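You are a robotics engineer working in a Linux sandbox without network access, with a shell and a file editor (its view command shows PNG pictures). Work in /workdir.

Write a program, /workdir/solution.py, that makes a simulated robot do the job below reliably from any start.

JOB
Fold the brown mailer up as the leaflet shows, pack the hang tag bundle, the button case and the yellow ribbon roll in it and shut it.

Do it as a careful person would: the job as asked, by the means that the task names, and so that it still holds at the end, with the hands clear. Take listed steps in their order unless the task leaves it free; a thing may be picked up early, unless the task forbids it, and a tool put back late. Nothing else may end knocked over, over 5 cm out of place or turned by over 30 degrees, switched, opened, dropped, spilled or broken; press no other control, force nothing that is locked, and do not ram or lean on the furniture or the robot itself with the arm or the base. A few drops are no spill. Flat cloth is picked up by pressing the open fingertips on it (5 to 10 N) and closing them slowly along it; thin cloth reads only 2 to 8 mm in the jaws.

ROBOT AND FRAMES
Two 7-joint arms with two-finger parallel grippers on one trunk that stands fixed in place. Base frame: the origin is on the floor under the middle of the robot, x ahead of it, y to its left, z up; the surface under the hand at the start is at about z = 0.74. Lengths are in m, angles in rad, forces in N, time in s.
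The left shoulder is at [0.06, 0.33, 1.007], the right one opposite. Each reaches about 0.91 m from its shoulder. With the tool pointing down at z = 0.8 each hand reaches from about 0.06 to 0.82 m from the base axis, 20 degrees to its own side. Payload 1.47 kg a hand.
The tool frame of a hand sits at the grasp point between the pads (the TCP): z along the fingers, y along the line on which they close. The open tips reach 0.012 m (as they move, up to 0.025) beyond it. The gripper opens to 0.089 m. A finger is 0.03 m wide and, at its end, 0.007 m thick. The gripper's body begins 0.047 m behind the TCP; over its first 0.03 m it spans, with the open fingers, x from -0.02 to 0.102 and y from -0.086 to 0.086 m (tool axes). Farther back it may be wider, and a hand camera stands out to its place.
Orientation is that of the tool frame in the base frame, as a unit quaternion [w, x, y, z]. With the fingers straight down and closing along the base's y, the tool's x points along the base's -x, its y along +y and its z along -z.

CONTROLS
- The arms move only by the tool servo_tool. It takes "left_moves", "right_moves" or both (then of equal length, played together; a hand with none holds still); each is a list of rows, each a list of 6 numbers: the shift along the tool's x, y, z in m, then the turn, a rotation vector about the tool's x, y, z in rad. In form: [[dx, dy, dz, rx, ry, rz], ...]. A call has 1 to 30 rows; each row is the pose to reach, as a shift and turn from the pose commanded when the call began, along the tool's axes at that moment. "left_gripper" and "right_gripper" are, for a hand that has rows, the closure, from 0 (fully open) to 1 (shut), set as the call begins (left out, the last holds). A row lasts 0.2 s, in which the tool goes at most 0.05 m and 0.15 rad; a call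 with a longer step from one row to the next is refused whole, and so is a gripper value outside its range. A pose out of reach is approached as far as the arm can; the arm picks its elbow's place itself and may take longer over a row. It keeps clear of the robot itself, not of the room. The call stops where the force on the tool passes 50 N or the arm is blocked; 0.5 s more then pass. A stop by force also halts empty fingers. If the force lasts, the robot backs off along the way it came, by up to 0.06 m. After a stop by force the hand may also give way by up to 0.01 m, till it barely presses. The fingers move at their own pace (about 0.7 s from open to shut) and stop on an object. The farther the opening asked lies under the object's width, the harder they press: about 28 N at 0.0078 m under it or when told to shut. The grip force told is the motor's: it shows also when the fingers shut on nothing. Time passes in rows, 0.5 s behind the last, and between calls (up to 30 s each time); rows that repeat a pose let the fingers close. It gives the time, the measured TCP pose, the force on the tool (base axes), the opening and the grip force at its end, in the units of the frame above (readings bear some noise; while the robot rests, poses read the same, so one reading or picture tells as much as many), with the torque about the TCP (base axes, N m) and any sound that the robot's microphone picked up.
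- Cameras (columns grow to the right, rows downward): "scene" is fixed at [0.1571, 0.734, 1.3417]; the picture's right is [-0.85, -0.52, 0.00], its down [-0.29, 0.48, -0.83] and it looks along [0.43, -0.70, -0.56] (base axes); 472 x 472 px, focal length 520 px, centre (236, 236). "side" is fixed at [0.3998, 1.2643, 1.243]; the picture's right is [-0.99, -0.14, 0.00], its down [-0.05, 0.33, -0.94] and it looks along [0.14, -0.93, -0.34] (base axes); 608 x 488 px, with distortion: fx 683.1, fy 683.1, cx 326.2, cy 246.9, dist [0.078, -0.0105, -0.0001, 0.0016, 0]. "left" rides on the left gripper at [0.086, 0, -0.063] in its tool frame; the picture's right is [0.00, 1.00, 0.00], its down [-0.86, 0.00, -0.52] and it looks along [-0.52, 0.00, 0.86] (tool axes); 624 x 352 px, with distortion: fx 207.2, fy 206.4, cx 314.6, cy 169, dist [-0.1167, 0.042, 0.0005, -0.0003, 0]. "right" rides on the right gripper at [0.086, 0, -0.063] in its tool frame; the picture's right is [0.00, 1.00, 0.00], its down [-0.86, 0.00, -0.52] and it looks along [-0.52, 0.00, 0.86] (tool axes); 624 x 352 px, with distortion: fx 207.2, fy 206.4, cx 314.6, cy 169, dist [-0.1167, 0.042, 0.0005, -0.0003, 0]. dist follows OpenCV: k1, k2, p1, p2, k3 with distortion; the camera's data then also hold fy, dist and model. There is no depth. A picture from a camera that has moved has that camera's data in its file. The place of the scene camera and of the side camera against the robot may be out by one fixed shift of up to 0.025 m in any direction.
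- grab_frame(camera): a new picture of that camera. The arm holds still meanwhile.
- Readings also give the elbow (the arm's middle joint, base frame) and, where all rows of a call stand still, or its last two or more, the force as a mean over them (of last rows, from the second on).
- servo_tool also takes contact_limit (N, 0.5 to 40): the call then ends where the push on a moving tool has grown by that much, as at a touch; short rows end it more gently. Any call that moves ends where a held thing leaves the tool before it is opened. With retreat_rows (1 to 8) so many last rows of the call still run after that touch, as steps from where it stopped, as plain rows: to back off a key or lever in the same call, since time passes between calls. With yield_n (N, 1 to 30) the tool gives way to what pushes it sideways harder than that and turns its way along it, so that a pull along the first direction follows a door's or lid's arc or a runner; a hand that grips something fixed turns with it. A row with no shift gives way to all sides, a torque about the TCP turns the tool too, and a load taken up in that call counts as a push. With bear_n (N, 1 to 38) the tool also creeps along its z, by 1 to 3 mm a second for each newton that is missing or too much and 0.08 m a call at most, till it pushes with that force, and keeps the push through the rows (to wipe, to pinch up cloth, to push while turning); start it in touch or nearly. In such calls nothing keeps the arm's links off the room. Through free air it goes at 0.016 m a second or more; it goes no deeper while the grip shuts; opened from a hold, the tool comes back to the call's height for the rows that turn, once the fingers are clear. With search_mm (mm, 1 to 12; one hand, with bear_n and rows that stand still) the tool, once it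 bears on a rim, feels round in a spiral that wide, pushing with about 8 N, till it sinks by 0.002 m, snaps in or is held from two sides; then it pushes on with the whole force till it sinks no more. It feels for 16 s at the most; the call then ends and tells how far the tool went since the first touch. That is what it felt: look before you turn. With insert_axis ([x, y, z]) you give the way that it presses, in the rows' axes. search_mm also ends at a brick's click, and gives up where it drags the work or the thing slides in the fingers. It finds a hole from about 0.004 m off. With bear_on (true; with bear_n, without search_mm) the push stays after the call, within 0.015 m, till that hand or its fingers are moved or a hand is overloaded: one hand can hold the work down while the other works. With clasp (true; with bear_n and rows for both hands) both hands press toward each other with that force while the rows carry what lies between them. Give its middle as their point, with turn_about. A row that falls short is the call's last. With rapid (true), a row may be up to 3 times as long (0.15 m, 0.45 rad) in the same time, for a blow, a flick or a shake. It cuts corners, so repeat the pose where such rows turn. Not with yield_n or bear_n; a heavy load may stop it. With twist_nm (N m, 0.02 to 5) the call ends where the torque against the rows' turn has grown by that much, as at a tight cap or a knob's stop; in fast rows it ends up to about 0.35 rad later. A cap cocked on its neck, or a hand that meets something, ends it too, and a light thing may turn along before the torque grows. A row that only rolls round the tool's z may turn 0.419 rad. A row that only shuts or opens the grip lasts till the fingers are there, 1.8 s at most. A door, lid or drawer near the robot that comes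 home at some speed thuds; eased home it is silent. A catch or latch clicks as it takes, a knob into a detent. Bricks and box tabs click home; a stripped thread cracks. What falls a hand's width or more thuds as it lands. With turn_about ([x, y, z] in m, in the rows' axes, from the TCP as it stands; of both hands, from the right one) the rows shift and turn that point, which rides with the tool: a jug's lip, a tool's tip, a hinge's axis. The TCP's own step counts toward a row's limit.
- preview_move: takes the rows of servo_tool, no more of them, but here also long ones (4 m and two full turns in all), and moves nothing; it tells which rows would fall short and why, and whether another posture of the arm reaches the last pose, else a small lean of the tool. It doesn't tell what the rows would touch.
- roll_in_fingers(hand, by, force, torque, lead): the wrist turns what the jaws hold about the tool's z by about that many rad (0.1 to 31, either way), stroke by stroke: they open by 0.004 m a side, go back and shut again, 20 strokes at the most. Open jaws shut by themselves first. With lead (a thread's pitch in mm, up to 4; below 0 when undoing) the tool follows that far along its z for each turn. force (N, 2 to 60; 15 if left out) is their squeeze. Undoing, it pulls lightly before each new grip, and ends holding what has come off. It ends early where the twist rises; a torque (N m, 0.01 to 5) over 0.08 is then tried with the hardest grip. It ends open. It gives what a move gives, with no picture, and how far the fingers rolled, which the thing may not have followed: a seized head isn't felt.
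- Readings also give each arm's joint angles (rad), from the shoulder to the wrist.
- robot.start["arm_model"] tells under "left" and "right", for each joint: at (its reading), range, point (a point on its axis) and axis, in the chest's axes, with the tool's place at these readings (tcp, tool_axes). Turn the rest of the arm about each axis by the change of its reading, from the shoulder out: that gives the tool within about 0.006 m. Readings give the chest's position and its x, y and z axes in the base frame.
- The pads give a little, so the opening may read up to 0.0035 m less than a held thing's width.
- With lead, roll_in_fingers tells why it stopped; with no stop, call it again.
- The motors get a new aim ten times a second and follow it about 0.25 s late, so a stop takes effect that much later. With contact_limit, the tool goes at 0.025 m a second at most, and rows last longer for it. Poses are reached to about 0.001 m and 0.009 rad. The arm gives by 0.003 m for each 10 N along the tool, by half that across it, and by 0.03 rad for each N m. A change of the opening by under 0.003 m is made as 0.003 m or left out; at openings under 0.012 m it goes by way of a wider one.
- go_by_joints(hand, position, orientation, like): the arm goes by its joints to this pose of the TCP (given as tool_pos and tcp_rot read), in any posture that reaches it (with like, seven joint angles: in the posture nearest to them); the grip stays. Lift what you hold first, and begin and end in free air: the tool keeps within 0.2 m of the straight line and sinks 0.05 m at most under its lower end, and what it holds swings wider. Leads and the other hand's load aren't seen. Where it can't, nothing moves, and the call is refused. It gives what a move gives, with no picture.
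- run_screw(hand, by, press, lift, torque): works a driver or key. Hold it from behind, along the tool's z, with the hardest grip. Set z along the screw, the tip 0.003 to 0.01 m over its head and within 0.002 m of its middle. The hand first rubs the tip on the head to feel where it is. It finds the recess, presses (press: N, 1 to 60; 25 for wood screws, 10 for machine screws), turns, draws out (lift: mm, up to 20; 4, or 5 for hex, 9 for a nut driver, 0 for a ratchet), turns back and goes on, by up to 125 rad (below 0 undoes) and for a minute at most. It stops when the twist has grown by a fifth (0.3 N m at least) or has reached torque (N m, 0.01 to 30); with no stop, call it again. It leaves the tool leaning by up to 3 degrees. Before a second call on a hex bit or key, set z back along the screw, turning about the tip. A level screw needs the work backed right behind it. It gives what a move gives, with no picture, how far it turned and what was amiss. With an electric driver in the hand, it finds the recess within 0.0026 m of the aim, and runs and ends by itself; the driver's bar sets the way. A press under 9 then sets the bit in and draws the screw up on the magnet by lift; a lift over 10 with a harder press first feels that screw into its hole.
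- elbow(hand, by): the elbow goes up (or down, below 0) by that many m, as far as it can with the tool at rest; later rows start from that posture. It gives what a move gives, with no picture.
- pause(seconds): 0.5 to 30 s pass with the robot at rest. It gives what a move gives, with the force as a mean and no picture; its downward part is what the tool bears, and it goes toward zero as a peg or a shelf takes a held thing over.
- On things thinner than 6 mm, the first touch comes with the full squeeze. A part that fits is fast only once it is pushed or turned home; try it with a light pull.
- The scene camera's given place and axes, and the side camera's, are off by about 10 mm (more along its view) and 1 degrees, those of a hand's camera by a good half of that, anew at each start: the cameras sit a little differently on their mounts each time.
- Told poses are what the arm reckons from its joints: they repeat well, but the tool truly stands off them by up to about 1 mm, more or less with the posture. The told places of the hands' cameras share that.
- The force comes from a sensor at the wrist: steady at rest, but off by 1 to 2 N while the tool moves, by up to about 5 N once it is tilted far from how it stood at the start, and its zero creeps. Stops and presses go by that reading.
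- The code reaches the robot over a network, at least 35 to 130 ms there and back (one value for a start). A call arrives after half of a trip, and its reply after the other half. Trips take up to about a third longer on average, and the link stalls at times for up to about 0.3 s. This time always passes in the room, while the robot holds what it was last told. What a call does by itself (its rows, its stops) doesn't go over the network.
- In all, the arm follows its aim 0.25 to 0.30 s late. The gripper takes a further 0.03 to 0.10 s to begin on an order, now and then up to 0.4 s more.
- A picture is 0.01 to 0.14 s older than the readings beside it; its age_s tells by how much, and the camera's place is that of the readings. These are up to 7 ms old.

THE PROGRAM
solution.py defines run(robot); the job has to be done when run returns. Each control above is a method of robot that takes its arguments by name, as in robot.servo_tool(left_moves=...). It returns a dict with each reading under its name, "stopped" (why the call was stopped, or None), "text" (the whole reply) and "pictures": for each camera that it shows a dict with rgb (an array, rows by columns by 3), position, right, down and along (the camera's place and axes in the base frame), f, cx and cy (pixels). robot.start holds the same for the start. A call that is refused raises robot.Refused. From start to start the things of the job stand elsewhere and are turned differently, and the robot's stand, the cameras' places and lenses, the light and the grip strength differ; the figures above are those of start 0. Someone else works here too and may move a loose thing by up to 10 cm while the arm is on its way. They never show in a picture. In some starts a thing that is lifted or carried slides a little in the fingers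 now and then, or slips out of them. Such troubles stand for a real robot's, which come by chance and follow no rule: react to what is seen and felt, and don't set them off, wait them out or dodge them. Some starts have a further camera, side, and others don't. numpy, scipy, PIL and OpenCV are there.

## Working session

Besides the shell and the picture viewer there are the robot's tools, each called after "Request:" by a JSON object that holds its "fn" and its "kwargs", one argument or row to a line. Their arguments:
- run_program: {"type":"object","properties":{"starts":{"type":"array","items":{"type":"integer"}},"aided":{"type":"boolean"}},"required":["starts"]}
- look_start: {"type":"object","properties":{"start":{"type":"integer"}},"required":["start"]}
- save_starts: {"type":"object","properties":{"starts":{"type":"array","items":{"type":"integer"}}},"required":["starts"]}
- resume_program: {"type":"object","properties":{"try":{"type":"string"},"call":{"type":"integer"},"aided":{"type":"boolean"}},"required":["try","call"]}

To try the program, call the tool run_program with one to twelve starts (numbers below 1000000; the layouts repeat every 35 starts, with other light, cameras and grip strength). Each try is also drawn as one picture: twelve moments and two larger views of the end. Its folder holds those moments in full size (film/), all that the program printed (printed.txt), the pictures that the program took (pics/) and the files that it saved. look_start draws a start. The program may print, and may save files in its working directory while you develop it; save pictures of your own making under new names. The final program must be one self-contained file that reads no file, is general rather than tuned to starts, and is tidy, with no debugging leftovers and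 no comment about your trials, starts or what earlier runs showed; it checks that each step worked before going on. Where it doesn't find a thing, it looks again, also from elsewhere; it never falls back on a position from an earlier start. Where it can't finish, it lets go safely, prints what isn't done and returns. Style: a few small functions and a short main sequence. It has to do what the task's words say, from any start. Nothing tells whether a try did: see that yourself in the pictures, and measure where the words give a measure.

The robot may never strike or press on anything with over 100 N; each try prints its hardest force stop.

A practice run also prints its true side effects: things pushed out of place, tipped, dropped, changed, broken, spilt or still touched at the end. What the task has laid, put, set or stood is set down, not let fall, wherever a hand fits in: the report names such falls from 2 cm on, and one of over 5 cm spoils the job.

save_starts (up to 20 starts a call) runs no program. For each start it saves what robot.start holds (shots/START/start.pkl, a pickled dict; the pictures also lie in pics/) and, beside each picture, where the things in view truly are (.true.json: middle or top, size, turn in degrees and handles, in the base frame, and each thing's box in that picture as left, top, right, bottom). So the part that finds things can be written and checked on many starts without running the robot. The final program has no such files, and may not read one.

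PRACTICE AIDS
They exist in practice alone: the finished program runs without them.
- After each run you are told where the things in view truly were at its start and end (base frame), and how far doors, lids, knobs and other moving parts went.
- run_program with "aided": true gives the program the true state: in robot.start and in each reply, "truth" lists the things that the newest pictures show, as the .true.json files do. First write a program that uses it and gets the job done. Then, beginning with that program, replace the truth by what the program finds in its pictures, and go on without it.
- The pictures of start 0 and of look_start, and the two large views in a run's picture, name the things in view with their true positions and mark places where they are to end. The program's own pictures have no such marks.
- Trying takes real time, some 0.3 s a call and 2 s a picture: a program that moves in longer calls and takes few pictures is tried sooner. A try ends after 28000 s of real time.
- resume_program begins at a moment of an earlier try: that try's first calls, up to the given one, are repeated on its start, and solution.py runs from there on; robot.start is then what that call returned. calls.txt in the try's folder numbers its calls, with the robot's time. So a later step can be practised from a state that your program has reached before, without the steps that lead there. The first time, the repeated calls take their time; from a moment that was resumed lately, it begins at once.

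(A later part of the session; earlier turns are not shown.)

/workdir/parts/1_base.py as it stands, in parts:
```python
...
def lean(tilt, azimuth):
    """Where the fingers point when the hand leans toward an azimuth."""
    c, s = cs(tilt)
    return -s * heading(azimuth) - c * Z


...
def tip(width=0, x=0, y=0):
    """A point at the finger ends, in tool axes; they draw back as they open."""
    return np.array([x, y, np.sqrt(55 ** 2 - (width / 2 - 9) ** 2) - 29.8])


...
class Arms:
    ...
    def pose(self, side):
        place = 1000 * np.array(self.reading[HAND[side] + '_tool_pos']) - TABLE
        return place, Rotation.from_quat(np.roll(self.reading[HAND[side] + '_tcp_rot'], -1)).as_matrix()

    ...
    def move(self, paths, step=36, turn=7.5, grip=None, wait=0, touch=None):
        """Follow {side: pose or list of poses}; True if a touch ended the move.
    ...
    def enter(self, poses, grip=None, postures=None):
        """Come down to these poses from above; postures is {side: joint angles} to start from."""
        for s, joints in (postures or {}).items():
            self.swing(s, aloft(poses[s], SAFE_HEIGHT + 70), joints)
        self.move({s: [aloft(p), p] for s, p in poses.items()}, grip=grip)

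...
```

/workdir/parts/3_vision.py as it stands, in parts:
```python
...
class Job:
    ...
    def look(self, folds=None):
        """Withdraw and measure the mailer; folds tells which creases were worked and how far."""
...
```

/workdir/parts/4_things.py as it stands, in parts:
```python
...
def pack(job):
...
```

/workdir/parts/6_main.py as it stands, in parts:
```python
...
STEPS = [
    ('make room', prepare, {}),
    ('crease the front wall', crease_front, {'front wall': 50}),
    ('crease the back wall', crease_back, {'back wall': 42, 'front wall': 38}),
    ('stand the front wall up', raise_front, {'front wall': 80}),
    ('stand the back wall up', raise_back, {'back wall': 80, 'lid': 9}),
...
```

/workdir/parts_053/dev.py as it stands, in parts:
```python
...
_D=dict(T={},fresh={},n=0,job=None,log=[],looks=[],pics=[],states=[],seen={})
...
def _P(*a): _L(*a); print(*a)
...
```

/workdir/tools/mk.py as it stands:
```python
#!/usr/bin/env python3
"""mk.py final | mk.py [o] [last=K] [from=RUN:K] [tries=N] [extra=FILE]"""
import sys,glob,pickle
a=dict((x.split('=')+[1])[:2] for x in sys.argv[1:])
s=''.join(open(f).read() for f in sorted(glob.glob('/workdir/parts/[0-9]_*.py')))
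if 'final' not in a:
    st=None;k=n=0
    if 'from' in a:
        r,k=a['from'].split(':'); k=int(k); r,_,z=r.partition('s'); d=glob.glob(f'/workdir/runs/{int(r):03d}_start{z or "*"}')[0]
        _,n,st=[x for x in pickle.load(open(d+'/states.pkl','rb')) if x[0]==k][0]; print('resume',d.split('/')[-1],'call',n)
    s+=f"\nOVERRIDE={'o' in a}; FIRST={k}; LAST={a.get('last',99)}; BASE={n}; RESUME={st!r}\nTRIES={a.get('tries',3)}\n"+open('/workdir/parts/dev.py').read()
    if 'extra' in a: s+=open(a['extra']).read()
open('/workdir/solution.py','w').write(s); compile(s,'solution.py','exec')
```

View /workdir/runs/054_start33/film.png

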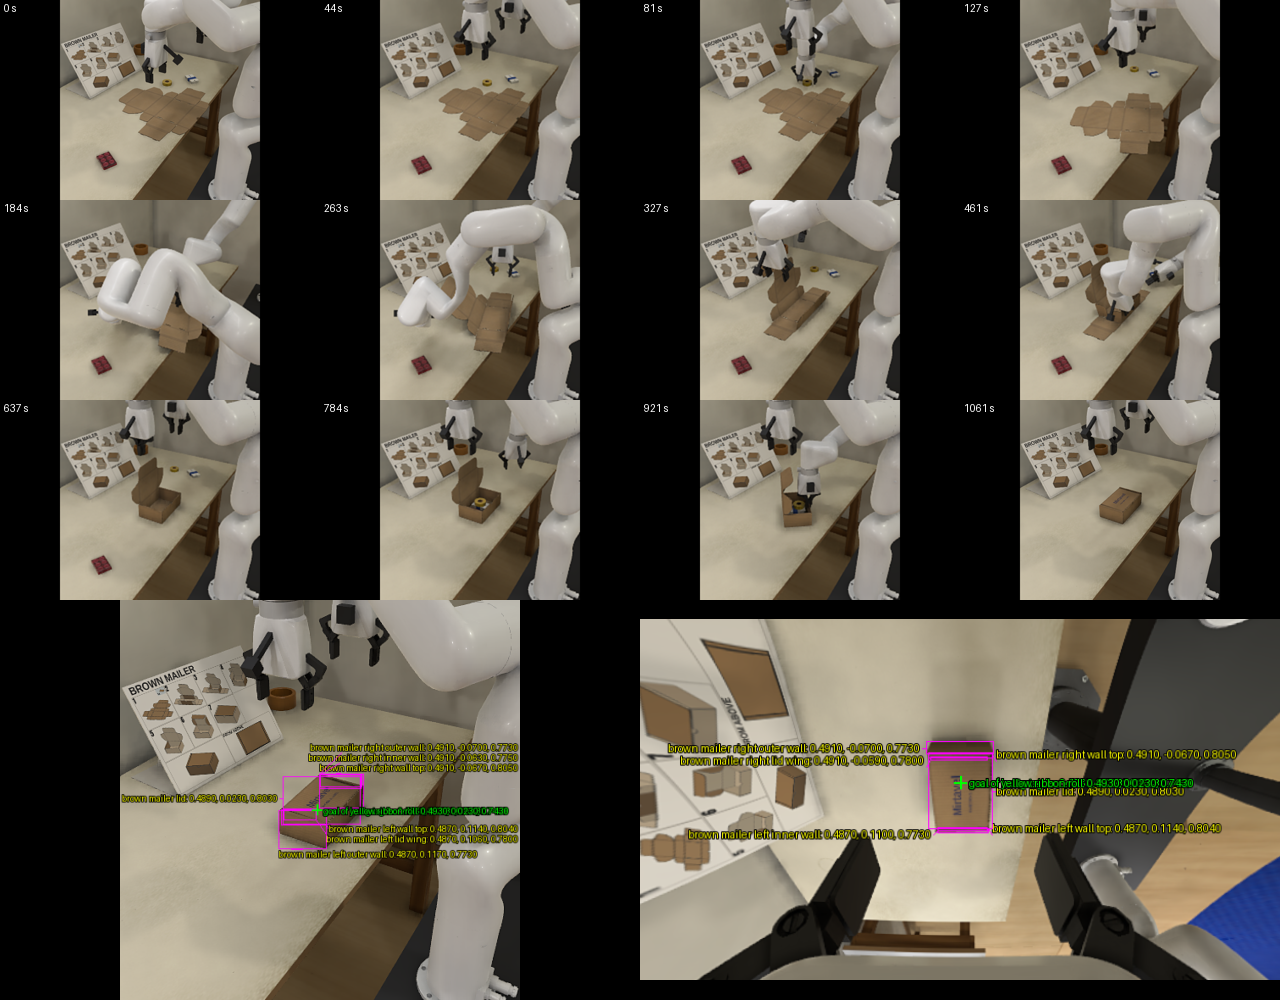

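```bash
cd /workdir; for s in 1 32 33 30; do echo "## $s"; awk '/== 7/,/== 8/' runs/054_start$s/log.txt | grep 'press_side\|heard\|tuck_in' | tail -8 | cut -c1-230;  awk '/== 9/,/== 10/' runs/054_start$s/log.txt | grep 'press_side\|heard\|tuck_in' | tail -7 | cut -c1-230; done
```

```text
## 1
#213 tuck_in_side:1019 l[-49  48 199]F[ 1.7 -0.5 -0.5]w0 r[89 -8 25]F[-1.4  0.  -0.2]w10 m[-2  3]y0t0 B91 F83 Ri107 Ro90 Rt74
#214 tuck_in_side:1020 l[-49  47 199]F[ 1.7 -0.2 -0.4]w0 r[89 -8 24]F[ 3.4 -5.8 22.3]w10 m[-2  3]y0t0 B91 F83 Ri103 Ro90 Rt77
#215 tuck_in_side:1021 l[-49  48 199]F[ 1.1 -0.5 -0.3]w0 r[89 -8 24]F[-1.2  0.2 -0.1]w24 m[-2  3]y0t0 B91 F83 Ri101 Ro90 Rt78
#217 press_side_home:1028 l[-201  127  187]F[ 1.4 -0.7 -0.9]w0 r[ 90 -39  93]F[-1.5  0.1  0.1]w24 m[-2  3]y0t0 B91 F83 Ri101 Ro90 Rt78
#218 press_side_home:1029 l[-201  127  187]F[ 1.5 -0.8 -0.6]w0 r[88 10 76]F[-1.2  0.2  0.1]w0 m[-3  3]y0t0 B91 F83 Ri101 Ro90 Rt78
   heard click, click
#219 press_side_home:1031 l[-201  126  187]F[ 1.4 -0.5 -0.8]w0 r[87 10 72]F[ 0.4 -3.3 18.8]w0 m[-3  3]y0t0 B91 F87 Ri93 Ro90 Rt86
#220 press_side_home:1032 l[-201  127  187]F[ 1.  -0.8 -0.2]w0 r[100 -50 105]F[-1.4  0.2 -0.1]w0 m[-3  3]y0t0 B91 F88 Ri93 Ro90 Rt86
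   heard click, click
#263 tuck_in_side:1020 l[-89  -9  22]F[-7.2 -4.8 18.7]w10 r[ 54 -59  34]F[ 2.1  0.5 -0.6]w3 m[0 0]y-0t0 eLB90 eLF90 Li100 Lo90 Lt80 Ri94
#264 tuck_in_side:1021 l[-90  -9  22]F[-0.1  0.3 -0.3]w24 r[ 52 -59  33]F[-0.9  0.3 -0.9]w3 m[-1  0]y-0t0 eLB90 eLF90 Li99 Lo90 Lt80 Ri94
#265 press_side_home:1028 l[-89 -39  93]F[-0.3  0.  -0.1]w24 r[ 52 -59  33]F[-0.8  0.4 -1. ]w3 m[-1  0]y-0t0 eLF90 Li99 Lo90 Lt80 Ri94
#266 press_side_home:1029 l[-87   9  77]F[ 0.3  0.1 -0.1]w0 r[ 52 -59  33]F[-0.8  0.3 -0.8]w3 m[-1  0]y-0t0 eLB90 eLF90 Li99 Lo90 Lt80 Ri94
#267 press_side_home:1031 l[-86  10  71]F[-1.5 -3.2 17.5]w0 r[ 53 -59  33]F[-0.8  1.  -1.4]w3 m[-1  0]y-0t0 eLB90 eLF90 Li87 Lo90 Lt94 Ri94
#268 press_side_home:1032 l[-100  -51  104]F[-0.2 -0.7 -0.4]w0 r[ 52 -59  33]F[-0.7  0.3 -0.8]w3 m[-1  0]y-0t0 eLF90 Li87 Lo90 Lt93 Ri94
## 32
#231 tuck_in_side:1019 l[-48  47 200]F[0.4 0.4 0.5]w0 r[89 -9 25]F[-0.6 -0.5 -0.7]w10 m[-1  5]y0t1 B91 F83 eRF90 Ri110 Ro90 Rt70
#232 tuck_in_side:1020 l[-48  47 200]F[0.3 0.2 0.4]w0 r[89 -9 22]F[ 2.6 -5.  13.4]w10 m[-2  4]y0t0 B91 F83 eRF90 Ri107 Ro90 Rt73
#233 tuck_in_side:1021 l[-48  47 200]F[0.3 0.4 0.6]w0 r[89 -8 22]F[-0.4 -0.3  0.2]w24 m[-1  4]y1t0 B91 F83 eRF90 Ri106 Ro90 Rt73
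#235 press_side_home:1028 l[-200  126  188]F[0.3 0.  0. ]w0 r[ 90 -39  93]F[-0.1  0.1  0.1]w24 m[-1  4]y1t0 B91 F83 eRF90 Ri106 Ro90 Rt74
#236 press_side_home:1029 l[-200  126  188]F[ 0.4  0.  -0.1]w0 r[88 10 76]F[-0.1 -0.4  0. ]w0 m[-1  5]y1t0 B91 F83 eRF90 Ri106 Ro90 Rt74
   heard click, click
#237 press_side_home:1031 l[-200  126  188]F[ 0.4  0.  -0.1]w0 r[87 10 72]F[ 1.3 -4.8 18. ]w0 m[-1  5]y1t0 B86 F86 lid8 eRB90 eRF90 Ri99 Ro90 Rt80
#238 press_side_home:1032 l[-200  126  188]F[ 0.4 -0.1 -0.1]w0 r[ 99 -50 105]F[-0.4 -0.1  0.1]w0 m[-1  4]y1t0 B87 F88 lid8 eRF90 Ri99 Ro90 Rt80
#280 tuck_in_side:1020 l[-89  -8  23]F[-4.1 -6.4 17.2]w10 r[ 52 -59  34]F[1.9 1.3 0.3]w3 m[1 1]y-0t0 eLF90 Li107 Lo90 Lt73 eRF90 Ri99 Rt80
#281 tuck_in_side:1021 l[-90  -8  23]F[ 0.2 -0.3 -0.3]w24 r[ 52 -59  34]F[ 0.  -0.5  0. ]w3 m[-1  0]y0t0 eLF90 Li101 Lo90 Lt78 eRF90 Ri99 Rt80
#282 press_side_home:1028 l[-90 -39  93]F[ 0.2 -0.1 -0.2]w24 r[ 52 -59  34]F[ 0.1 -0.5  0. ]w3 m[0 0]y0t0 eLF90 Li101 Lo90 Lt78 eRF90 Ri99 Rt80
#283 press_side_home:1029 l[-88  10  77]F[ 0.1 -0.2  0.1]w0 r[ 52 -59  34]F[-0.2 -0.5 -0.4]w3 m[-1  0]y0t0 eLF90 Li101 Lo90 Lt79 eRF90 Ri99 Rt80
   heard click, click
#284 press_side_home:1031 l[-87  10  72]F[-0.9 -4.1 16.8]w0 r[ 52 -59  34]F[-0.5  0.7 -1.1]w3 m[-1  0]y-0t0 eLF90 Li90 Lo90 Lt90 eRF90 Ri99 Rt80
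#285 press_side_home:1032 l[-100  -50  105]F[ 0.3 -0.3  0.1]w0 r[ 52 -59  34]F[ 0.4 -0.8  0. ]w3 m[-1  0]y-0t0 eLF90 Li89 Lo90 Lt90 eRF90 Ri99 Rt80
## 33
#226 tuck_in_side:1019 l[-48  47 200]F[-0.1  0.4 -0.2]w0 r[90 -9 25]F[ 0.6 -1.1 -0.8]w10 m[-1  3]y-0t0 B90 F83 Ri110 Ro90 Rt70
#227 tuck_in_side:1020 l[-48  47 200]F[-0.1  0.1 -0.5]w0 r[89 -8 22]F[ 4.  -4.8 15.5]w10 m[-1  3]y-0t0 B91 F83 Ri103 Ro90 Rt77
#228 tuck_in_side:1021 l[-48  47 200]F[-0.2  0.1 -0.3]w0 r[89 -8 22]F[ 1.3 -1.  -1. ]w24 m[0 2]y1t0 B91 F83 Ri102 Ro90 Rt78
#230 press_side_home:1028 l[-200  127  188]F[-0.1  0.2 -0.5]w0 r[ 90 -39  93]F[ 1.  -1.  -1.2]w24 m[0 2]y1t0 B91 F83 Ri102 Ro90 Rt78
#231 press_side_home:1029 l[-200  127  189]F[-0.6  0.  -0.5]w0 r[88 10 76]F[ 1.  -0.8 -0.9]w0 m[-1  3]y1t0 B91 F83 Ri102 Ro90 Rt78
   heard click, click
#232 press_side_home:1031 l[-200  127  189]F[-0.5  0.  -0.6]w0 r[87 10 72]F[ 2.8 -3.5 17.3]w0 m[-1  3]y1t0 B88 F88 eRF90 Ri99 Ro90 Rt80
#233 press_side_home:1032 l[-200  127  188]F[-0.2  0.1 -0.4]w0 r[100 -50 105]F[ 1.  -0.9 -1.2]w0 m[0 2]y1t0 B88 F88 Ri99 Ro90 Rt81
#277 tuck_in_side:1020 l[-90  -8  23]F[-5.8 -5.7 19. ]w10 r[ 52 -58  34]F[ 1.8  2.5 -0.6]w3 m[0 1]y-0t0 Li105 Lo90 Lt76 eRF90 Ri99 Rt81
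#278 tuck_in_side:1021 l[-90  -9  23]F[-0.8 -0.2 -0.6]w24 r[ 51 -59  34]F[-0.6  0.8 -0.3]w3 m[-1  0]y-0t0 Li101 Lo90 Lt78 eRF90 Ri99 Rt81
#279 press_side_home:1028 l[-89 -39  93]F[-0.7 -0.2 -0.9]w24 r[ 51 -59  34]F[-0.3  1.  -0.2]w3 m[-1  0]y-0t0 Li101 Lo90 Lt78 eRF90 Ri99 Rt81
#280 press_side_home:1029 l[-88  10  77]F[-0.6 -0.4 -0.3]w0 r[ 51 -59  34]F[-0.3  0.9 -0.5]w3 m[-1  0]y-0t0 Li100 Lo90 Lt79 eRF90 Ri99 Rt81
   heard click, click
#281 press_side_home:1031 l[-87  10  71]F[-2.6 -3.5 18.9]w0 r[ 51 -59  34]F[-0.3  2.1 -1.4]w3 m[-1  0]y-0t0 Li88 Lo90 Lt93 eRF90 Ri99 Rt81
#282 press_side_home:1032 l[-101  -50  105]F[-0.4 -0.2 -0.6]w0 r[ 51 -59  34]F[-0.3  1.  -0.3]w3 m[-1  0]y-0t0 Li88 Lo90 Lt92 eRF90 Ri99 Rt81
## 30
#224 tuck_in_side:1019 l[-200  127  188]F[1.4 0.9 1.9]w0 r[90 -9 26]F[-0.1  0.2 -0.3]w10 m[1 2]y1t0 B91 F83 eLF83 Ri110 Ro90 Rt70
#225 tuck_in_side:1020 l[-200  127  188]F[1.5 0.9 2. ]w0 r[89 -7 19]F[ 1.4 -0.9 10.7]w10 m[-1  3]y-0t0 B91 F83 eLF83 Ri106 Ro90 Rt75
#226 tuck_in_side:1021 l[-200  127  188]F[1.4 0.8 2. ]w0 r[89 -7 18]F[ 0.2  0.4 -0.1]w24 m[0 3]y-0t0 B91 F83 eLF83 Ri104 Ro90 Rt75
#227 press_side_home:1028 l[-200  127  188]F[1.4 0.9 1.8]w0 r[ 89 -39  92]F[-0.2  0.7 -0.4]w24 m[0 3]y-0t0 B91 F83 Ri104 Ro90 Rt75
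#228 press_side_home:1029 l[-200  127  188]F[1.5 0.7 2.1]w0 r[88  9 77]F[-0.2 -0.3 -0.4]w0 m[-1  4]y1t0 B91 F83 Ri104 Ro90 Rt75
   heard click, click
#229 press_side_home:1031 l[-200  127  188]F[1.4 0.8 2. ]w0 r[86 10 72]F[ 0.8 -3.3 19. ]w0 m[-1  4]y1t0 B86 F86 lid6 Ri95 Ro90 Rt86
#230 press_side_home:1032 l[-200  127  188]F[1.3 1.  2.1]w0 r[ 99 -50 105]F[-0.2  0.4 -0.3]w0 m[-1  4]y1t0 B87 F88 lid6 Ri94 Ro90 Rt85
#270 tuck_in_side:1019 l[-89  -9  25]F[ 1.7  0.4 -1.8]w10 r[ 51 -59  35]F[-2.   0.5  0. ]w3 m[1 0]y0t0 eLF90 Li100 Lo90 Lt80 Ri94 Rt85
#271 tuck_in_side:1020 l[-88  -7  19]F[ 0.4 -0.9  9.7]w10 r[ 52 -59  34]F[-2.5  1.4 -1.3]w3 m[1 0]y-0t0 eLF90 Li100 Lo90 Lt80 Ri94 Rt85
#272 tuck_in_side:1021 l[-88  -7  19]F[0.3 0.1 0. ]w24 r[ 52 -59  34]F[ 0.1  0.2 -0.7]w3 m[2 0]y-0t0 eLF90 Li99 Lo90 Lt80 Ri94 Rt85
#273 press_side_home:1028 l[-90 -39  93]F[ 0.3 -0.1  0.2]w24 r[ 52 -59  34]F[-0.3 -0.3 -1. ]w3 m[1 0]y-0t0 eLF90 Li99 Lo90 Lt80 Ri94 Rt85
#274 press_side_home:1029 l[-88  10  76]F[-0.2  0.1  0.1]w0 r[ 52 -59  34]F[-0.2  0.3 -0.4]w3 m[2 0]y-0t0 eLF90 Li99 Lo90 Lt80 Ri94 Rt85
#275 press_side_home:1031 l[-86  10  71]F[-1.9 -4.  18.1]w0 r[ 52 -59  34]F[-0.4  1.8 -2. ]w3 m[2 0]y-0t0 eLF90 Li92 Lo90 Lt88 Ri94 Rt85
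#276 press_side_home:1032 l[-101  -51  105]F[ 0.2 -0.1 -0.4]w0 r[ 52 -59  34]F[-0.5  0.  -1.1]w3 m[2 0]y-0t0 eLF90 Li91 Lo90 Lt88 Ri94 Rt85
```

```bash
cd /workdir; cat > exp/x4.py <<'E'
def _seat(job):
    arms,box,side=job.arms,job.box,1
    def on_top(x,height): return box.pose((x*side,-4,height),lean(25,-90),Y,tip(0,-15))
    arms.enter({side:on_top(88,90)},grip={side:0})
    for x,h in((88,55),(85.5,55),(88,49),(86,45)):
        arms.move({side:[on_top(x,76),on_top(x,70)]},step=8)
        arms.move({side:on_top(x,h)},step=3,wait=5)
        arms.move({side:on_top(x,76)},step=8)
        _P('  seat',x,h,_D['T']['brown mailer right wall top']['now'])
    job.look()
def _pack(job):
    if not job.packed: _seat(job)
    pack(job)
STEPS[10]=(STEPS[10][0],_pack,{})
E
tools/mk.py tries=2 extra=exp/x4.py
```

```text
(no output)
```

Request:
{"fn": "run_program", "kwargs": {
  "starts": [24,9,23,32,13,5,27,12],
  "aided": true
}}

```text
start 24: the program ran to its end; ended at 1082 s after 489 calls; force stops 1, the hardest at 50 N; side effects: none; picture: runs/056_start24/film.png
truly, at the start (base frame, m): brown mailer middle [0.471, 0.033, 0.741], turned -63.0 degrees; hang tag bundle middle [0.392, -0.304, 0.748], turned 55.0 degrees; brown mailer inside top [0.474, 0.035, 0.743], turned -63.0 degrees; button case middle [0.433, 0.349, 0.748], turned -38.0 degrees; yellow ribbon roll middle [0.621, -0.221, 0.748], turned 151.0 degrees; brown mailer left back ear middle [0.498, 0.177, 0.741], turned to 0.0 degrees (shut 90.0, open 0.0); brown mailer left lid wing middle [0.584, 0.208, 0.741], turned to 0.0 degrees (shut 90.0, open 0.0); brown mailer left wall top middle [0.399, 0.176, 0.741], turned to 0.0 degrees (shut 90.0, open 0.0); brown mailer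 left outer wall middle [0.414, 0.144, 0.741], turned to -0.0 degrees (shut 90.0, open 0.0); brown mailer left inner wall middle [0.383, 0.206, 0.741], turned to 0.0 degrees (shut 90.0, open 0.0); brown mailer back wall middle [0.552, 0.074, 0.741], turned to -0.0 degrees (shut 90.0, open 0.0); brown mailer lid middle [0.631, 0.114, 0.741], turned to -0.0 degrees (shut 90.0, open 0.0); brown mailer right front ear middle [0.444, -0.111, 0.741], turned to -0.0 degrees (shut 90.0, open 0.0); brown mailer left front ear middle [0.339, 0.096, 0.741], turned to -0.0 degrees (shut 90.0, open 0.0); brown mailer right inner wall middle [0.558, -0.14, 0.741], turned to 0.0 degrees (shut 90.0, open 0.0); brown mailer right wall top middle [0.543, -0.11, 0.741], turned to 0.0 degrees (shut 90.0, open 0.0)
truly, at the end (base frame, m): brown mailer middle [0.501, 0.012, 0.741], turned -88.0 degrees; hang tag bundle middle [0.491, 0.013, 0.767], turned -178.0 degrees; brown mailer inside top [0.505, 0.012, 0.743], turned -88.0 degrees; button case middle [0.502, 0.013, 0.751], turned -178.0 degrees; yellow ribbon roll middle [0.498, 0.013, 0.784], turned -117.0 degrees; brown mailer right wall top middle [0.504, -0.078, 0.804], turned to 93.4 degrees (shut 90.0, open 0.0); brown mailer left wall top middle [0.498, 0.102, 0.804], turned to 93.8 degrees (shut 90.0, open 0.0); brown mailer right lid wing middle [0.504, -0.07, 0.779], turned to 88.9 degrees (shut 90.0, open 0.0); brown mailer left lid wing middle [0.499, 0.095, 0.779], turned to 89.0 degrees (shut 90.0, open 0.0); brown mailer lid middle [0.501, 0.012, 0.803], turned to 90.7 degrees (shut 90.0, open 0.0); brown mailer right outer wall middle [0.504, -0.081, 0.773], turned to 89.6 degrees (shut 90.0, open 0.0); brown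 mailer left outer wall middle [0.498, 0.106, 0.773], turned to 89.6 degrees (shut 90.0, open 0.0); brown mailer right inner wall middle [0.504, -0.074, 0.773], turned to 86.0 degrees (shut 90.0, open 0.0); brown mailer left inner wall middle [0.498, 0.099, 0.773], turned to 85.6 degrees (shut 90.0, open 0.0); brown mailer right front ear middle [0.471, -0.079, 0.772], turned to 89.5 degrees (shut 90.0, open 0.0); brown mailer left front ear middle [0.465, 0.101, 0.772], turned to 89.5 degrees (shut 90.0, open 0.0)
truly, parts that move: brown mailer left back ear turns from 90 (shut) to 0 (open) degrees: 0 at the start, -1.2 to 146.7 on the way, 89.5 at the end; brown mailer left lid wing turns from 90 (shut) to 0 (open) degrees: 0 at the start, 0 to 93.7 on the way, 89 at the end; brown mailer left wall top turns from 90 (shut) to 0 (open) degrees: 0 at the start, -0.5 to 99.4 on the way, 93.8 at the end; brown mailer left outer wall turns from 90 (shut) to 0 (open) degrees: -0 at the start, -0.4 to 90.4 on the way, 89.6 at the end; brown mailer left inner wall turns from 90 (shut) to 0 (open) degrees: 0 at the start, 0 to 108.2 on the way, 85.6 at the end; brown mailer back wall turns from 90 (shut) to 0 (open) degrees: -0 at the start, -0.5 to 91.8 on the way, 91.2 at the end; brown mailer lid turns from 90 (shut) to 0 (open) degrees: -0 at the start, -12.3 to 90.7 on the way, 90.7 at the end; brown mailer right front ear turns from 90 (shut) to 0 (open) degrees: -0 at the start, -5.5 to 149.8 on the way, 89.5 at the end
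  survey (470,33,297) err[-1.   0.4]0.3 
  edge 264.45693981241425 [  1.9  -2.  -11.    0.3   0.6  -0.1] [ 3.2  2.5  9.7 -0.7  0.1 -0.9] but[427.9 346.1]143 han[ 389.4 -307.4]55 yel[ 620.7 -217.2]180
  look (470,33,297) o0.97 err[-1.   0.4]0.2 
  look (336,48,295) o0.98 err[-0.4  0.1]0.2 
  look (340,48,294) o0.98 err[-0.4  0.2]0.1 F50/51
  look (333,36,290) o0.98 err[-1.5 -1. ]0.2 B42/41
  look (335,36,290) o0.97 err[-1.1  0.2]0.1 
  look (336,36,290) o0.96 err[-0.3  0.2]0.2 lid12/9 B79/80
  look (500,27,-90) o0.96 err[-0.5  0.5]0.4 
  look (503,27,-89) o0.97 err[-0.9  0.6]0.3 eRF90/88 eRB88/86
  look (505,27,-89) o0.97 err[-0.8  0.5]0.1 eLB90/86 eLF90/87
  look (508,26,-89) o0.95 err[-1.8  0.5]0.2 Rt91/81 Ri90/99 Ro90/90 eLB90/86
  look (506,27,-89) o0.95 err[-1.6 -0.2]0.4 lid-1/-2 Rt91/81 Ri90/99 eLB90/86
  look (504,27,-89) o0.94 err[-1.7 -0.2]-0.1 Rt91/81 Lt90/92 Ri90/99 Lo91/90 Li90/87
  seat 88 55 85.7
  seat 85.5 55 86.1
  seat 88 49 92.9
  #319 TROUBLE a move was cut short: stopped in row 14 (right hand): the force on the tool passed its limit at 50 N (the readings are from after the stop); the commanded pose is now the measured one
  look (504,12,-88) o0.94 err[-1.   0.2]-0.0 Ri90/85
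  seat 88 55 94.3
  seat 85.5 55 94.2
  seat 88 49 94.1
  seat 86 45 94.2
  look (506,13,-88) o0.93 err[-1.4 -0.1]0.0 Ri90/85
  look (506,13,-88) o0.91 err[-1.1  0.2]0.0 Ri90/85
  look (506,13,-88) o0.82 err[-1.  -0.1]-0.0 Ri90/85
  look (506,13,-88) o0.88 err[-1.  -0.1]-0.0 Ri90/85
  look (506,13,-88) o0.88 err[-1.  -0.2]-0.0 Ri90/85
  look (505,13,-88) o0.89 err[-1.2 -0.1]0.1 tuck63/67 lid3/2 Ri90/85
  look (501,12,-88) o0.94 err[-1.7 -0.5]0.1 wR83/87 wL85/87 lid36/37 Lt90/95 Ri90/85 Li90/85
  look (500,12,-88) o0.91 err[-1.3  0.2]0.0 wR83/89 lid89/91 Li90/86
The mailer is folded, packed and shut.

start 9: the program ran to its end; ended at 1111 s after 488 calls; force stops 1, the hardest at 50 N; side effects: none; picture: runs/056_start9/film.png
truly, at the start (base frame, m): brown mailer middle [0.616, 0.011, 0.741], turned 58.0 degrees; hang tag bundle middle [0.725, -0.167, 0.748], turned 32.0 degrees; brown mailer inside top [0.613, 0.013, 0.743], turned 58.0 degrees; button case middle [0.68, 0.364, 0.748], turned -70.0 degrees; yellow ribbon roll middle [0.631, -0.266, 0.748], turned 176.0 degrees; brown mailer tuck flap middle [0.391, 0.15, 0.741], turned to -0.0 degrees (shut 90.0, open 0.0); brown mailer lid middle [0.463, 0.105, 0.741], turned to -0.0 degrees (shut 90.0, open 0.0); brown mailer right lid wing middle [0.518, 0.195, 0.741], turned to 0.0 degrees (shut 90.0, open 0.0); brown mailer back wall middle [0.539, 0.059, 0.741], turned to -0.0 degrees (shut 90.0, open 0.0); brown mailer left lid wing middle [0.408, 0.016, 0.741], turned to 0.0 degrees (shut 90.0, open 0.0); brown mailer left inner wall middle [0.514, -0.154, 0.741], turned to 0.0 degrees (shut 90.0, open 0.0); brown mailer left wall top middle [0.532, -0.125, 0.741], turned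 to 0.0 degrees (shut 90.0, open 0.0); brown mailer right back ear middle [0.601, 0.157, 0.741], turned to 0.0 degrees (shut 90.0, open 0.0); brown mailer left back ear middle [0.479, -0.041, 0.741], turned to 0.0 degrees (shut 90.0, open 0.0); brown mailer left outer wall middle [0.551, -0.095, 0.741], turned to -0.0 degrees (shut 90.0, open 0.0); brown mailer left front ear middle [0.631, -0.135, 0.741], turned to -0.0 degrees (shut 90.0, open 0.0)
truly, at the end (base frame, m): brown mailer middle [0.507, 0.01, 0.741], turned -89.0 degrees; hang tag bundle middle [0.495, 0.012, 0.767], turned -180.0 degrees; brown mailer inside top [0.511, 0.01, 0.743], turned -89.0 degrees; button case middle [0.505, 0.011, 0.751], turned -180.0 degrees; yellow ribbon roll middle [0.501, 0.011, 0.784], turned -95.0 degrees; brown mailer right wall top middle [0.508, -0.08, 0.804], turned to 93.0 degrees (shut 90.0, open 0.0); brown mailer left wall top middle [0.505, 0.1, 0.805], turned to 89.3 degrees (shut 90.0, open 0.0); brown mailer right lid wing middle [0.509, -0.072, 0.779], turned to 89.0 degrees (shut 90.0, open 0.0); brown mailer left lid wing middle [0.506, 0.092, 0.779], turned to 89.0 degrees (shut 90.0, open 0.0); brown mailer lid middle [0.507, 0.01, 0.802], turned to 91.0 degrees (shut 90.0, open 0.0); brown mailer right outer wall middle [0.508, -0.083, 0.773], turned to 89.6 degrees (shut 90.0, open 0.0); brown mailer left outer wall middle [0.505, 0.104, 0.773], turned to 89.6 degrees (shut 90.0, open 0.0); brown mailer right inner wall middle [0.508, -0.076, 0.773], turned to 86.4 degrees (shut 90.0, open 0.0); brown mailer left inner wall middle [0.505, 0.096, 0.774], turned to 90.1 degrees (shut 90.0, open 0.0); brown mailer right front ear middle [0.475, -0.081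, 0.772], turned to 89.5 degrees (shut 90.0, open 0.0); brown mailer right back ear middle [0.54, -0.079, 0.771], turned to 89.5 degrees (shut 90.0, open 0.0)
truly, parts that move: brown mailer tuck flap turns from 90 (shut) to 0 (open) degrees: -0 at the start, -0.6 to 113.9 on the way, 88.7 at the end; brown mailer lid turns from 90 (shut) to 0 (open) degrees: -0 at the start, -12.7 to 91 on the way, 91 at the end; brown mailer right lid wing turns from 90 (shut) to 0 (open) degrees: 0 at the start, -0.1 to 93.2 on the way, 89 at the end; brown mailer back wall turns from 90 (shut) to 0 (open) degrees: -0 at the start, -0.6 to 91.5 on the way, 91.2 at the end; brown mailer left lid wing turns from 90 (shut) to 0 (open) degrees: 0 at the start, -0.3 to 93.7 on the way, 89 at the end; brown mailer left inner wall turns from 90 (shut) to 0 (open) degrees: 0 at the start, 0 to 108.1 on the way, 90.1 at the end; brown mailer left wall top turns from 90 (shut) to 0 (open) degrees: 0 at the start, -0.4 to 99.4 on the way, 89.3 at the end; brown mailer right back ear turns from 90 (shut) to 0 (open) degrees: 0 at the start, -3.5 to 146.2 on the way, 89.5 at the end
  survey (615,12,58) err[-0.9  0.5]-0.1 
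  edge 364.62602415907725 [ 0.5 -4.8 -0.2  0.   0.4  0.3] [ 2.6  6.9 10.8  0.4 -0.2 -0.6] but[672.6 361.4]111 han[ 720.9 -169. ]32 yel[ 627.9 -266. ]180
  look (615,12,58) o0.97 err[-1.3  0.6]-0.1 
  look (486,-27,-15) o0.98 err[-0.3  1. ]0.1 
  look (436,49,-66) o0.98 err[-1.   0.5]-0.1 
  look (441,49,-66) o0.98 err[-1.2  0.6]-0.2 F46/49
  look (442,44,-71) o0.98 err[-1.4  0.8]-0.3 
  look (444,43,-71) o0.98 err[-0.8  0.3]-0.2 F79/81
  look (444,43,-71) o0.97 err[-0.7  0.3]-0.0 lid10/9 B80/80
  look (500,24,-90) o0.97 err[-1.5  1.1]-0.1 
  look (505,25,-89) o0.97 err[-1.7  0.6]-0.3 eRF91/91 eRB89/86
  look (508,25,-89) o0.97 err[-0.6  0.6]-0.2 eLB92/86 eLF88/87
  look (511,25,-89) o0.95 err[-1.8 -0.7]-0.8 Rt90/86 Ro91/90 Ri90/93 eLB92/85
  look (509,26,-89) o0.96 err[-1.8  0.8]-0.1 lid2/-2 Rt90/86 eLB92/85
  look (508,26,-89) o0.95 err[-0.6 -0. ]-0.4 Rt90/86 Lt90/89 Lo86/90 Li90/90
  seat 88 55 90.0
  seat 85.5 55 90.3
  seat 88 49 93.1
  #316 TROUBLE a move was cut short: stopped in row 14 (right hand): the force on the tool passed its limit at 50 N (the readings are from after the stop); the commanded pose is now the measured one
  look (508,11,-89) o0.95 err[-1.3 -0.2]-0.2 Ri90/86
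  seat 88 55 93.6
  seat 85.5 55 93.6
  seat 88 49 93.6
  seat 86 45 93.7
  look (509,12,-89) o0.95 err[-1.  -0.1]-0.5 Ri90/86
  look (509,12,-89) o0.93 err[-0.7 -0.2]-0.5 Ri90/86
  look (509,12,-89) o0.82 err[-0.7 -0.5]-0.4 Ri90/86
  look (509,12,-89) o0.89 err[-1. -0.]-0.5 Ri90/86
  look (509,12,-89) o0.89 err[-0.8 -0. ]-0.5 Ri90/86
  look (509,12,-89) o0.90 err[-1.2 -0.4]-0.1 tuck62/67 lid5/2 Ri90/86
  look (506,11,-89) o0.95 err[-1.9  0.2]-0.4 wR86/87 wL85/87 lid37/38 Ri90/86
  look (505,10,-89) o0.93 err[-1.8  0.2]-0.1 lid89/91
The mailer is folded, packed and shut.

start 23: the program ran to its end; ended at 1069 s after 476 calls; force stops 1, the hardest at 56 N; side effects: none; picture: runs/056_start23/film.png
truly, at the start (base frame, m): brown mailer middle [0.467, 0.153, 0.741], turned -98.0 degrees; hang tag bundle middle [0.425, -0.155, 0.748], turned -25.0 degrees; brown mailer inside top [0.471, 0.153, 0.743], turned -98.0 degrees; button case middle [0.329, 0.41, 0.748], turned -50.0 degrees; yellow ribbon roll middle [0.585, -0.076, 0.748], turned -62.0 degrees; brown mailer left front ear middle [0.396, 0.281, 0.741], turned to -0.0 degrees (shut 90.0, open 0.0); brown mailer left outer wall middle [0.486, 0.277, 0.741], turned to -0.0 degrees (shut 90.0, open 0.0); brown mailer left wall top middle [0.491, 0.312, 0.741], turned to 0.0 degrees (shut 90.0, open 0.0); brown mailer left inner wall middle [0.496, 0.346, 0.741], turned to 0.0 degrees (shut 90.0, open 0.0); brown mailer front wall middle [0.378, 0.167, 0.741], turned to 0.0 degrees (shut 90.0, open 0.0); brown mailer left back ear middle [0.573, 0.255, 0.741], turned to 0.0 degrees (shut 90.0, open 0.0); brown mailer back wall middle [0.557, 0.14, 0.741], turned to -0.0 degrees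 (shut 90.0, open 0.0); brown mailer right inner wall middle [0.439, -0.039, 0.741], turned to 0.0 degrees (shut 90.0, open 0.0); brown mailer right wall top middle [0.444, -0.005, 0.741], turned to 0.0 degrees (shut 90.0, open 0.0); brown mailer right outer wall middle [0.449, 0.03, 0.741], turned to -0.0 degrees (shut 90.0, open 0.0); brown mailer right back ear middle [0.539, 0.026, 0.741], turned to 0.0 degrees (shut 90.0, open 0.0)
truly, at the end (base frame, m): brown mailer middle [0.469, 0.052, 0.742], turned -146.0 degrees; hang tag bundle middle [0.47, 0.045, 0.767], turned -54.0 degrees; brown mailer inside top [0.471, 0.049, 0.743], turned -146.0 degrees; button case middle [0.471, 0.043, 0.751], turned 126.0 degrees; yellow ribbon roll middle [0.466, 0.049, 0.784], turned -29.0 degrees; brown mailer tuck flap middle [0.473, 0.046, 0.937], turned to -7.7 degrees (shut 90.0, open 0.0); brown mailer lid middle [0.49, 0.021, 0.857], turned to 24.0 degrees (shut 90.0, open 0.0); brown mailer right lid wing middle [0.4, -0.02, 0.851], turned to 48.3 degrees (shut 90.0, open 0.0); brown mailer left lid wing middle [0.559, 0.09, 0.85], turned to 54.6 degrees (shut 90.0, open 0.0); brown mailer left wall top middle [0.544, 0.103, 0.804], turned to 94.9 degrees (shut 90.0, open 0.0); brown mailer right wall top middle [0.395, 0.001, 0.804], turned to 94.0 degrees (shut 90.0, open 0.0); brown mailer left front ear middle [0.525, 0.13, 0.772], turned to 89.5 degrees (shut 90.0, open 0.0); brown mailer right back ear middle [0.413, -0.026, 0.772], turned to 89.5 degrees (shut 90.0, open 0.0); brown mailer front wall middle [0.436, 0.101, 0.773], turned to 89.9 degrees (shut 90.0, open 0.0); brown mailer back wall middle [0.503, 0.003, 0.773], turned to 89.4 degrees (shut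 90.0, open 0.0); brown mailer left outer wall middle [0.547, 0.104, 0.773], turned to 89.6 degrees (shut 90.0, open 0.0)
truly, parts that move: brown mailer left front ear turns from 90 (shut) to 0 (open) degrees: -0 at the start, -6.7 to 146.2 on the way, 89.5 at the end; brown mailer left outer wall turns from 90 (shut) to 0 (open) degrees: -0 at the start, -0.2 to 90.4 on the way, 89.6 at the end; brown mailer left wall top turns from 90 (shut) to 0 (open) degrees: 0 at the start, -0.4 to 99.5 on the way, 94.9 at the end; brown mailer left inner wall turns from 90 (shut) to 0 (open) degrees: 0 at the start, 0 to 108.2 on the way, 85.3 at the end; brown mailer front wall turns from 90 (shut) to 0 (open) degrees: 0 at the start, 0 to 138.1 on the way, 89.9 at the end; brown mailer left back ear turns from 90 (shut) to 0 (open) degrees: 0 at the start, -1.2 to 151.4 on the way, 89.5 at the end; brown mailer back wall turns from 90 (shut) to 0 (open) degrees: -0 at the start, -0.4 to 91.3 on the way, 89.4 at the end; brown mailer right inner wall turns from 90 (shut) to 0 (open) degrees: 0 at the start, 0 to 109 on the way, 85.3 at the end
  survey (468,152,262) err[ 1.4 -0.7]-0.1 
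  edge 266.020116258168 [-0.1  2.1 -5.3 -0.7  0.6  0.5] [-4.4  0.4 -0.8 -1.  -0.3 -0.3] but[333.1 400.2]128 han[ 421.6 -151.4]153 yel[587.  -76.2]0
  look (468,153,262) o0.97 err[ 1.3 -0.4]-0.1 
  look (340,48,294) o0.97 err[ 0.7 -1.2]-0.0 
  look (344,48,294) o0.97 err[ 0.3 -1.4]0.1 F49/51
  look (340,42,291) o0.98 err[ 0.9 -1.2]0.4 B43/42
  look (342,41,291) o0.98 err[ 0.8 -1.5]0.4 
  look (342,41,291) o0.96 err[ 1.  -1.6]0.4 lid13/9 B78/80
  look (501,25,-90) o0.96 err[ 0.6 -1.7]0.0 
  look (504,25,-89) o0.97 err[ 0.8 -0.8]0.0 eRB88/86 eRF89/86
  look (507,25,-90) o0.97 err[ 0.7 -1.7]-0.0 eLB92/89 eRF89/85 eLF91/86
  look (512,25,-89) o0.95 err[ 0.5 -0.9]-0.3 Rt90/86 Ro89/90 Ri90/93 eLF91/85
  look (511,25,-89) o0.95 err[ 0.5 -1. ]-0.4 lid0/-2 Rt90/86 eLF91/85
  look (512,24,-90) o0.94 err[ 1.4 -1.8]0.1 Rt90/86 Lt93/92 Lo84/90 Li93/87
  seat 88 55 87.6
  seat 85.5 55 90.0
  seat 88 49 91.9
  seat 86 45 93.0
  look (514,25,-90) o0.94 err[ 0.8 -1.8]-0.2 Lo84/90 Li93/87
  look (514,25,-90) o0.92 err[ 0.9 -1.8]-0.2 Lo83/90 Li93/87
  look (514,25,-89) o0.81 err[ 0.8 -2.1]-0.1 Li93/87
  look (514,25,-90) o0.88 err[ 1.  -1.9]-0.2 Lo85/90 Li93/87
  look (514,25,-89) o0.88 err[ 0.8 -2. ]-0.1 Li93/87
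  look (515,25,-90) o0.90 err[ 1.  -2.3]-0.1 tuck63/67 lid2/1 Li93/87
  look (513,22,-91) o0.94 err[ 0.4 -2. ]0.1 wR81/83 wL83/83 lid27/28 Li93/85
  #451 TROUBLE a move was cut short: stopped in row 4 (right hand): the force on the tool passed its limit at 56 N (the readings are from after the stop); the commanded pose is now the measured one
  look (470,51,-146) o0.89 err[ 0.9 -0.5]0.2 tuck-6/-8 wL83/55 lid19/22 wR80/48 Li93/85
  #465 TROUBLE a move was cut short: out of reach
  look (470,51,-146) o0.90 err[ 0.9 -1.2]0.3 tuck-8/-8 lid21/24 wR80/48 wL83/55
Gave up: a move was cut short: out of reach. Not done: shut the lid.

start 32: the program ran to its end; ended at 1211 s after 530 calls; force stops 0; side effects: none; picture: runs/056_start32/film.png
truly, at the start (base frame, m): brown mailer middle [0.578, -0.109, 0.741], turned -106.0 degrees; hang tag bundle middle [0.726, -0.414, 0.748], turned -76.0 degrees; brown mailer inside top [0.582, -0.111, 0.743], turned -106.0 degrees; button case middle [0.648, 0.261, 0.748], turned 130.0 degrees; yellow ribbon roll middle [0.83, -0.356, 0.748], turned 139.0 degrees; brown mailer right inner wall middle [0.523, -0.296, 0.741], turned to 0.0 degrees (shut 90.0, open 0.0); brown mailer left front ear middle [0.526, 0.027, 0.741], turned to -0.0 degrees (shut 90.0, open 0.0); brown mailer right wall top middle [0.533, -0.263, 0.741], turned to 0.0 degrees (shut 90.0, open 0.0); brown mailer right outer wall middle [0.543, -0.229, 0.741], turned to -0.0 degrees (shut 90.0, open 0.0); brown mailer right front ear middle [0.46, -0.196, 0.741], turned to -0.0 degrees (shut 90.0, open 0.0); brown mailer front wall middle [0.492, -0.084, 0.741], turned to 0.0 degrees (shut 90.0, open 0.0); brown mailer left outer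 wall middle [0.614, 0.01, 0.741], turned to -0.0 degrees (shut 90.0, open 0.0); brown mailer left wall top middle [0.624, 0.044, 0.741], turned to 0.0 degrees (shut 90.0, open 0.0); brown mailer right back ear middle [0.631, -0.246, 0.741], turned to 0.0 degrees (shut 90.0, open 0.0); brown mailer left inner wall middle [0.633, 0.077, 0.741], turned to 0.0 degrees (shut 90.0, open 0.0); brown mailer right lid wing middle [0.721, -0.262, 0.741], turned to 0.0 degrees (shut 90.0, open 0.0)
truly, at the end (base frame, m): brown mailer middle [0.573, 0.024, 0.741], turned -87.0 degrees; hang tag bundle middle [0.565, 0.022, 0.767], turned -177.0 degrees; brown mailer inside top [0.577, 0.024, 0.743], turned -87.0 degrees; button case middle [0.572, 0.022, 0.751], turned 2.0 degrees; yellow ribbon roll middle [0.569, 0.023, 0.784], turned -103.0 degrees; brown mailer left wall top middle [0.568, 0.114, 0.805], turned to 89.4 degrees (shut 90.0, open 0.0); brown mailer right wall top middle [0.578, -0.066, 0.804], turned to 93.4 degrees (shut 90.0, open 0.0); brown mailer left lid wing middle [0.564, 0.106, 0.791], turned to 88.8 degrees (shut 90.0, open 0.0); brown mailer right lid wing middle [0.574, -0.059, 0.791], turned to 88.8 degrees (shut 90.0, open 0.0); brown mailer lid middle [0.574, 0.024, 0.814], turned to 78.9 degrees (shut 90.0, open 0.0); brown mailer left outer wall middle [0.567, 0.117, 0.773], turned to 89.6 degrees (shut 90.0, open 0.0); brown mailer left inner wall middle [0.568, 0.11, 0.774], turned to 90.0 degrees (shut 90.0, open 0.0); brown mailer right outer wall middle [0.578, -0.07, 0.773], turned to 89.6 degrees (shut 90.0, open 0.0); brown mailer tuck flap middle [0.497, 0.019, 0.805], turned to 53.1 degrees (shut 90.0, open 0.0); brown mailer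 left front ear middle [0.536, 0.112, 0.771], turned to 89.5 degrees (shut 90.0, open 0.0); brown mailer right inner wall middle [0.578, -0.063, 0.773], turned to 85.9 degrees (shut 90.0, open 0.0)
truly, parts that move: brown mailer right inner wall turns from 90 (shut) to 0 (open) degrees: 0 at the start, 0 to 109.2 on the way, 85.9 at the end; brown mailer left front ear turns from 90 (shut) to 0 (open) degrees: -0 at the start, -3.6 to 156.8 on the way, 89.5 at the end; brown mailer right wall top turns from 90 (shut) to 0 (open) degrees: 0 at the start, -0.5 to 94.9 on the way, 93.4 at the end; brown mailer right outer wall turns from 90 (shut) to 0 (open) degrees: -0 at the start, -0 to 90.4 on the way, 89.6 at the end; brown mailer right front ear turns from 90 (shut) to 0 (open) degrees: -0 at the start, -3.6 to 152.4 on the way, 89.5 at the end; brown mailer front wall turns from 90 (shut) to 0 (open) degrees: 0 at the start, -0.4 to 136.4 on the way, 91.1 at the end; brown mailer left outer wall turns from 90 (shut) to 0 (open) degrees: -0 at the start, -0.1 to 90.4 on the way, 89.6 at the end; brown mailer left wall top turns from 90 (shut) to 0 (open) degrees: 0 at the start, -0.5 to 99.4 on the way, 89.4 at the end
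  survey (577,-110,253) err[-0.6 -1.1]-0.4 
  edge 464.45174484255307 [ 3.5 -0.4 -5.4 -0.4 -0.3 -0. ] [ 5.9  1.7  9.9 -0.1 -0.4  0.6] but[644.5 261. ]129 han[ 722.1 -416.6]98 -
  #48 TROUBLE the button case is not in the fingers
  look (577,-110,253) o0.98 err[-0.7 -0.9]-0.4 
  look (532,49,294) o0.98 err[-1.1 -0.5]-0.2 
  look (535,49,294) o0.98 err[-0.6 -1. ]-0.4 F48/50
  look (534,40,289) o0.98 err[-1.  -0.4]-0.4 
  look (537,40,289) o0.98 err[-0.9 -0.3]-0.5 F79/80
  look (537,39,289) o0.96 err[-0.9 -0.6]-0.1 lid8/9 B81/80
  look (549,25,-90) o0.97 err[-1.1 -0.2]-0.4 
  look (553,25,-89) o0.98 err[-1.7 -0.6]-0.3 eRF87/90 eRB89/85
  look (561,24,-91) o0.97 err[-1.4 -0.5]-0.4 eLF97/93 eLB91/86
  look (563,24,-91) o0.96 err[-1.4 -1.7]-0.9 Rt90/83 Ro92/90 Ri90/96 eLF97/92 eLB92/86
  look (561,24,-91) o0.96 err[-2.1 -0.8]-0.3 lid1/-2 Rt90/83 Ri90/96 eLB92/86 eLF97/92
  look (560,24,-92) o0.96 err[-0.7 -1.3]-0.4 Lt91/90 Rt90/83 Lo90/90 Ri90/96 Li90/90 eLF97/90
  seat 88 55 83.7
  seat 85.5 55 83.8
  seat 88 49 89.1
  seat 86 45 92.9
  look (562,24,-92) o0.95 err[-1.3 -1.4]-0.3 eLF97/90
  look (562,24,-92) o0.94 err[-1.1 -1.4]-0.3 eLF97/90
  #354 TROUBLE the hang tag bundle is not in the fingers
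  look (562,24,-92) o0.93 err[-1.  -1.4]-0.3 eLF97/90
  look (562,24,-92) o0.83 err[-1.  -1.5]-0.3 eLF97/90
  #397 TROUBLE the yellow ribbon roll is not in the fingers
  look (562,23,-92) o0.84 err[-1.1 -1.5]-0.4 eLF97/90
  look (562,24,-92) o0.90 err[-1.2 -1.3]-0.3 eLF97/90
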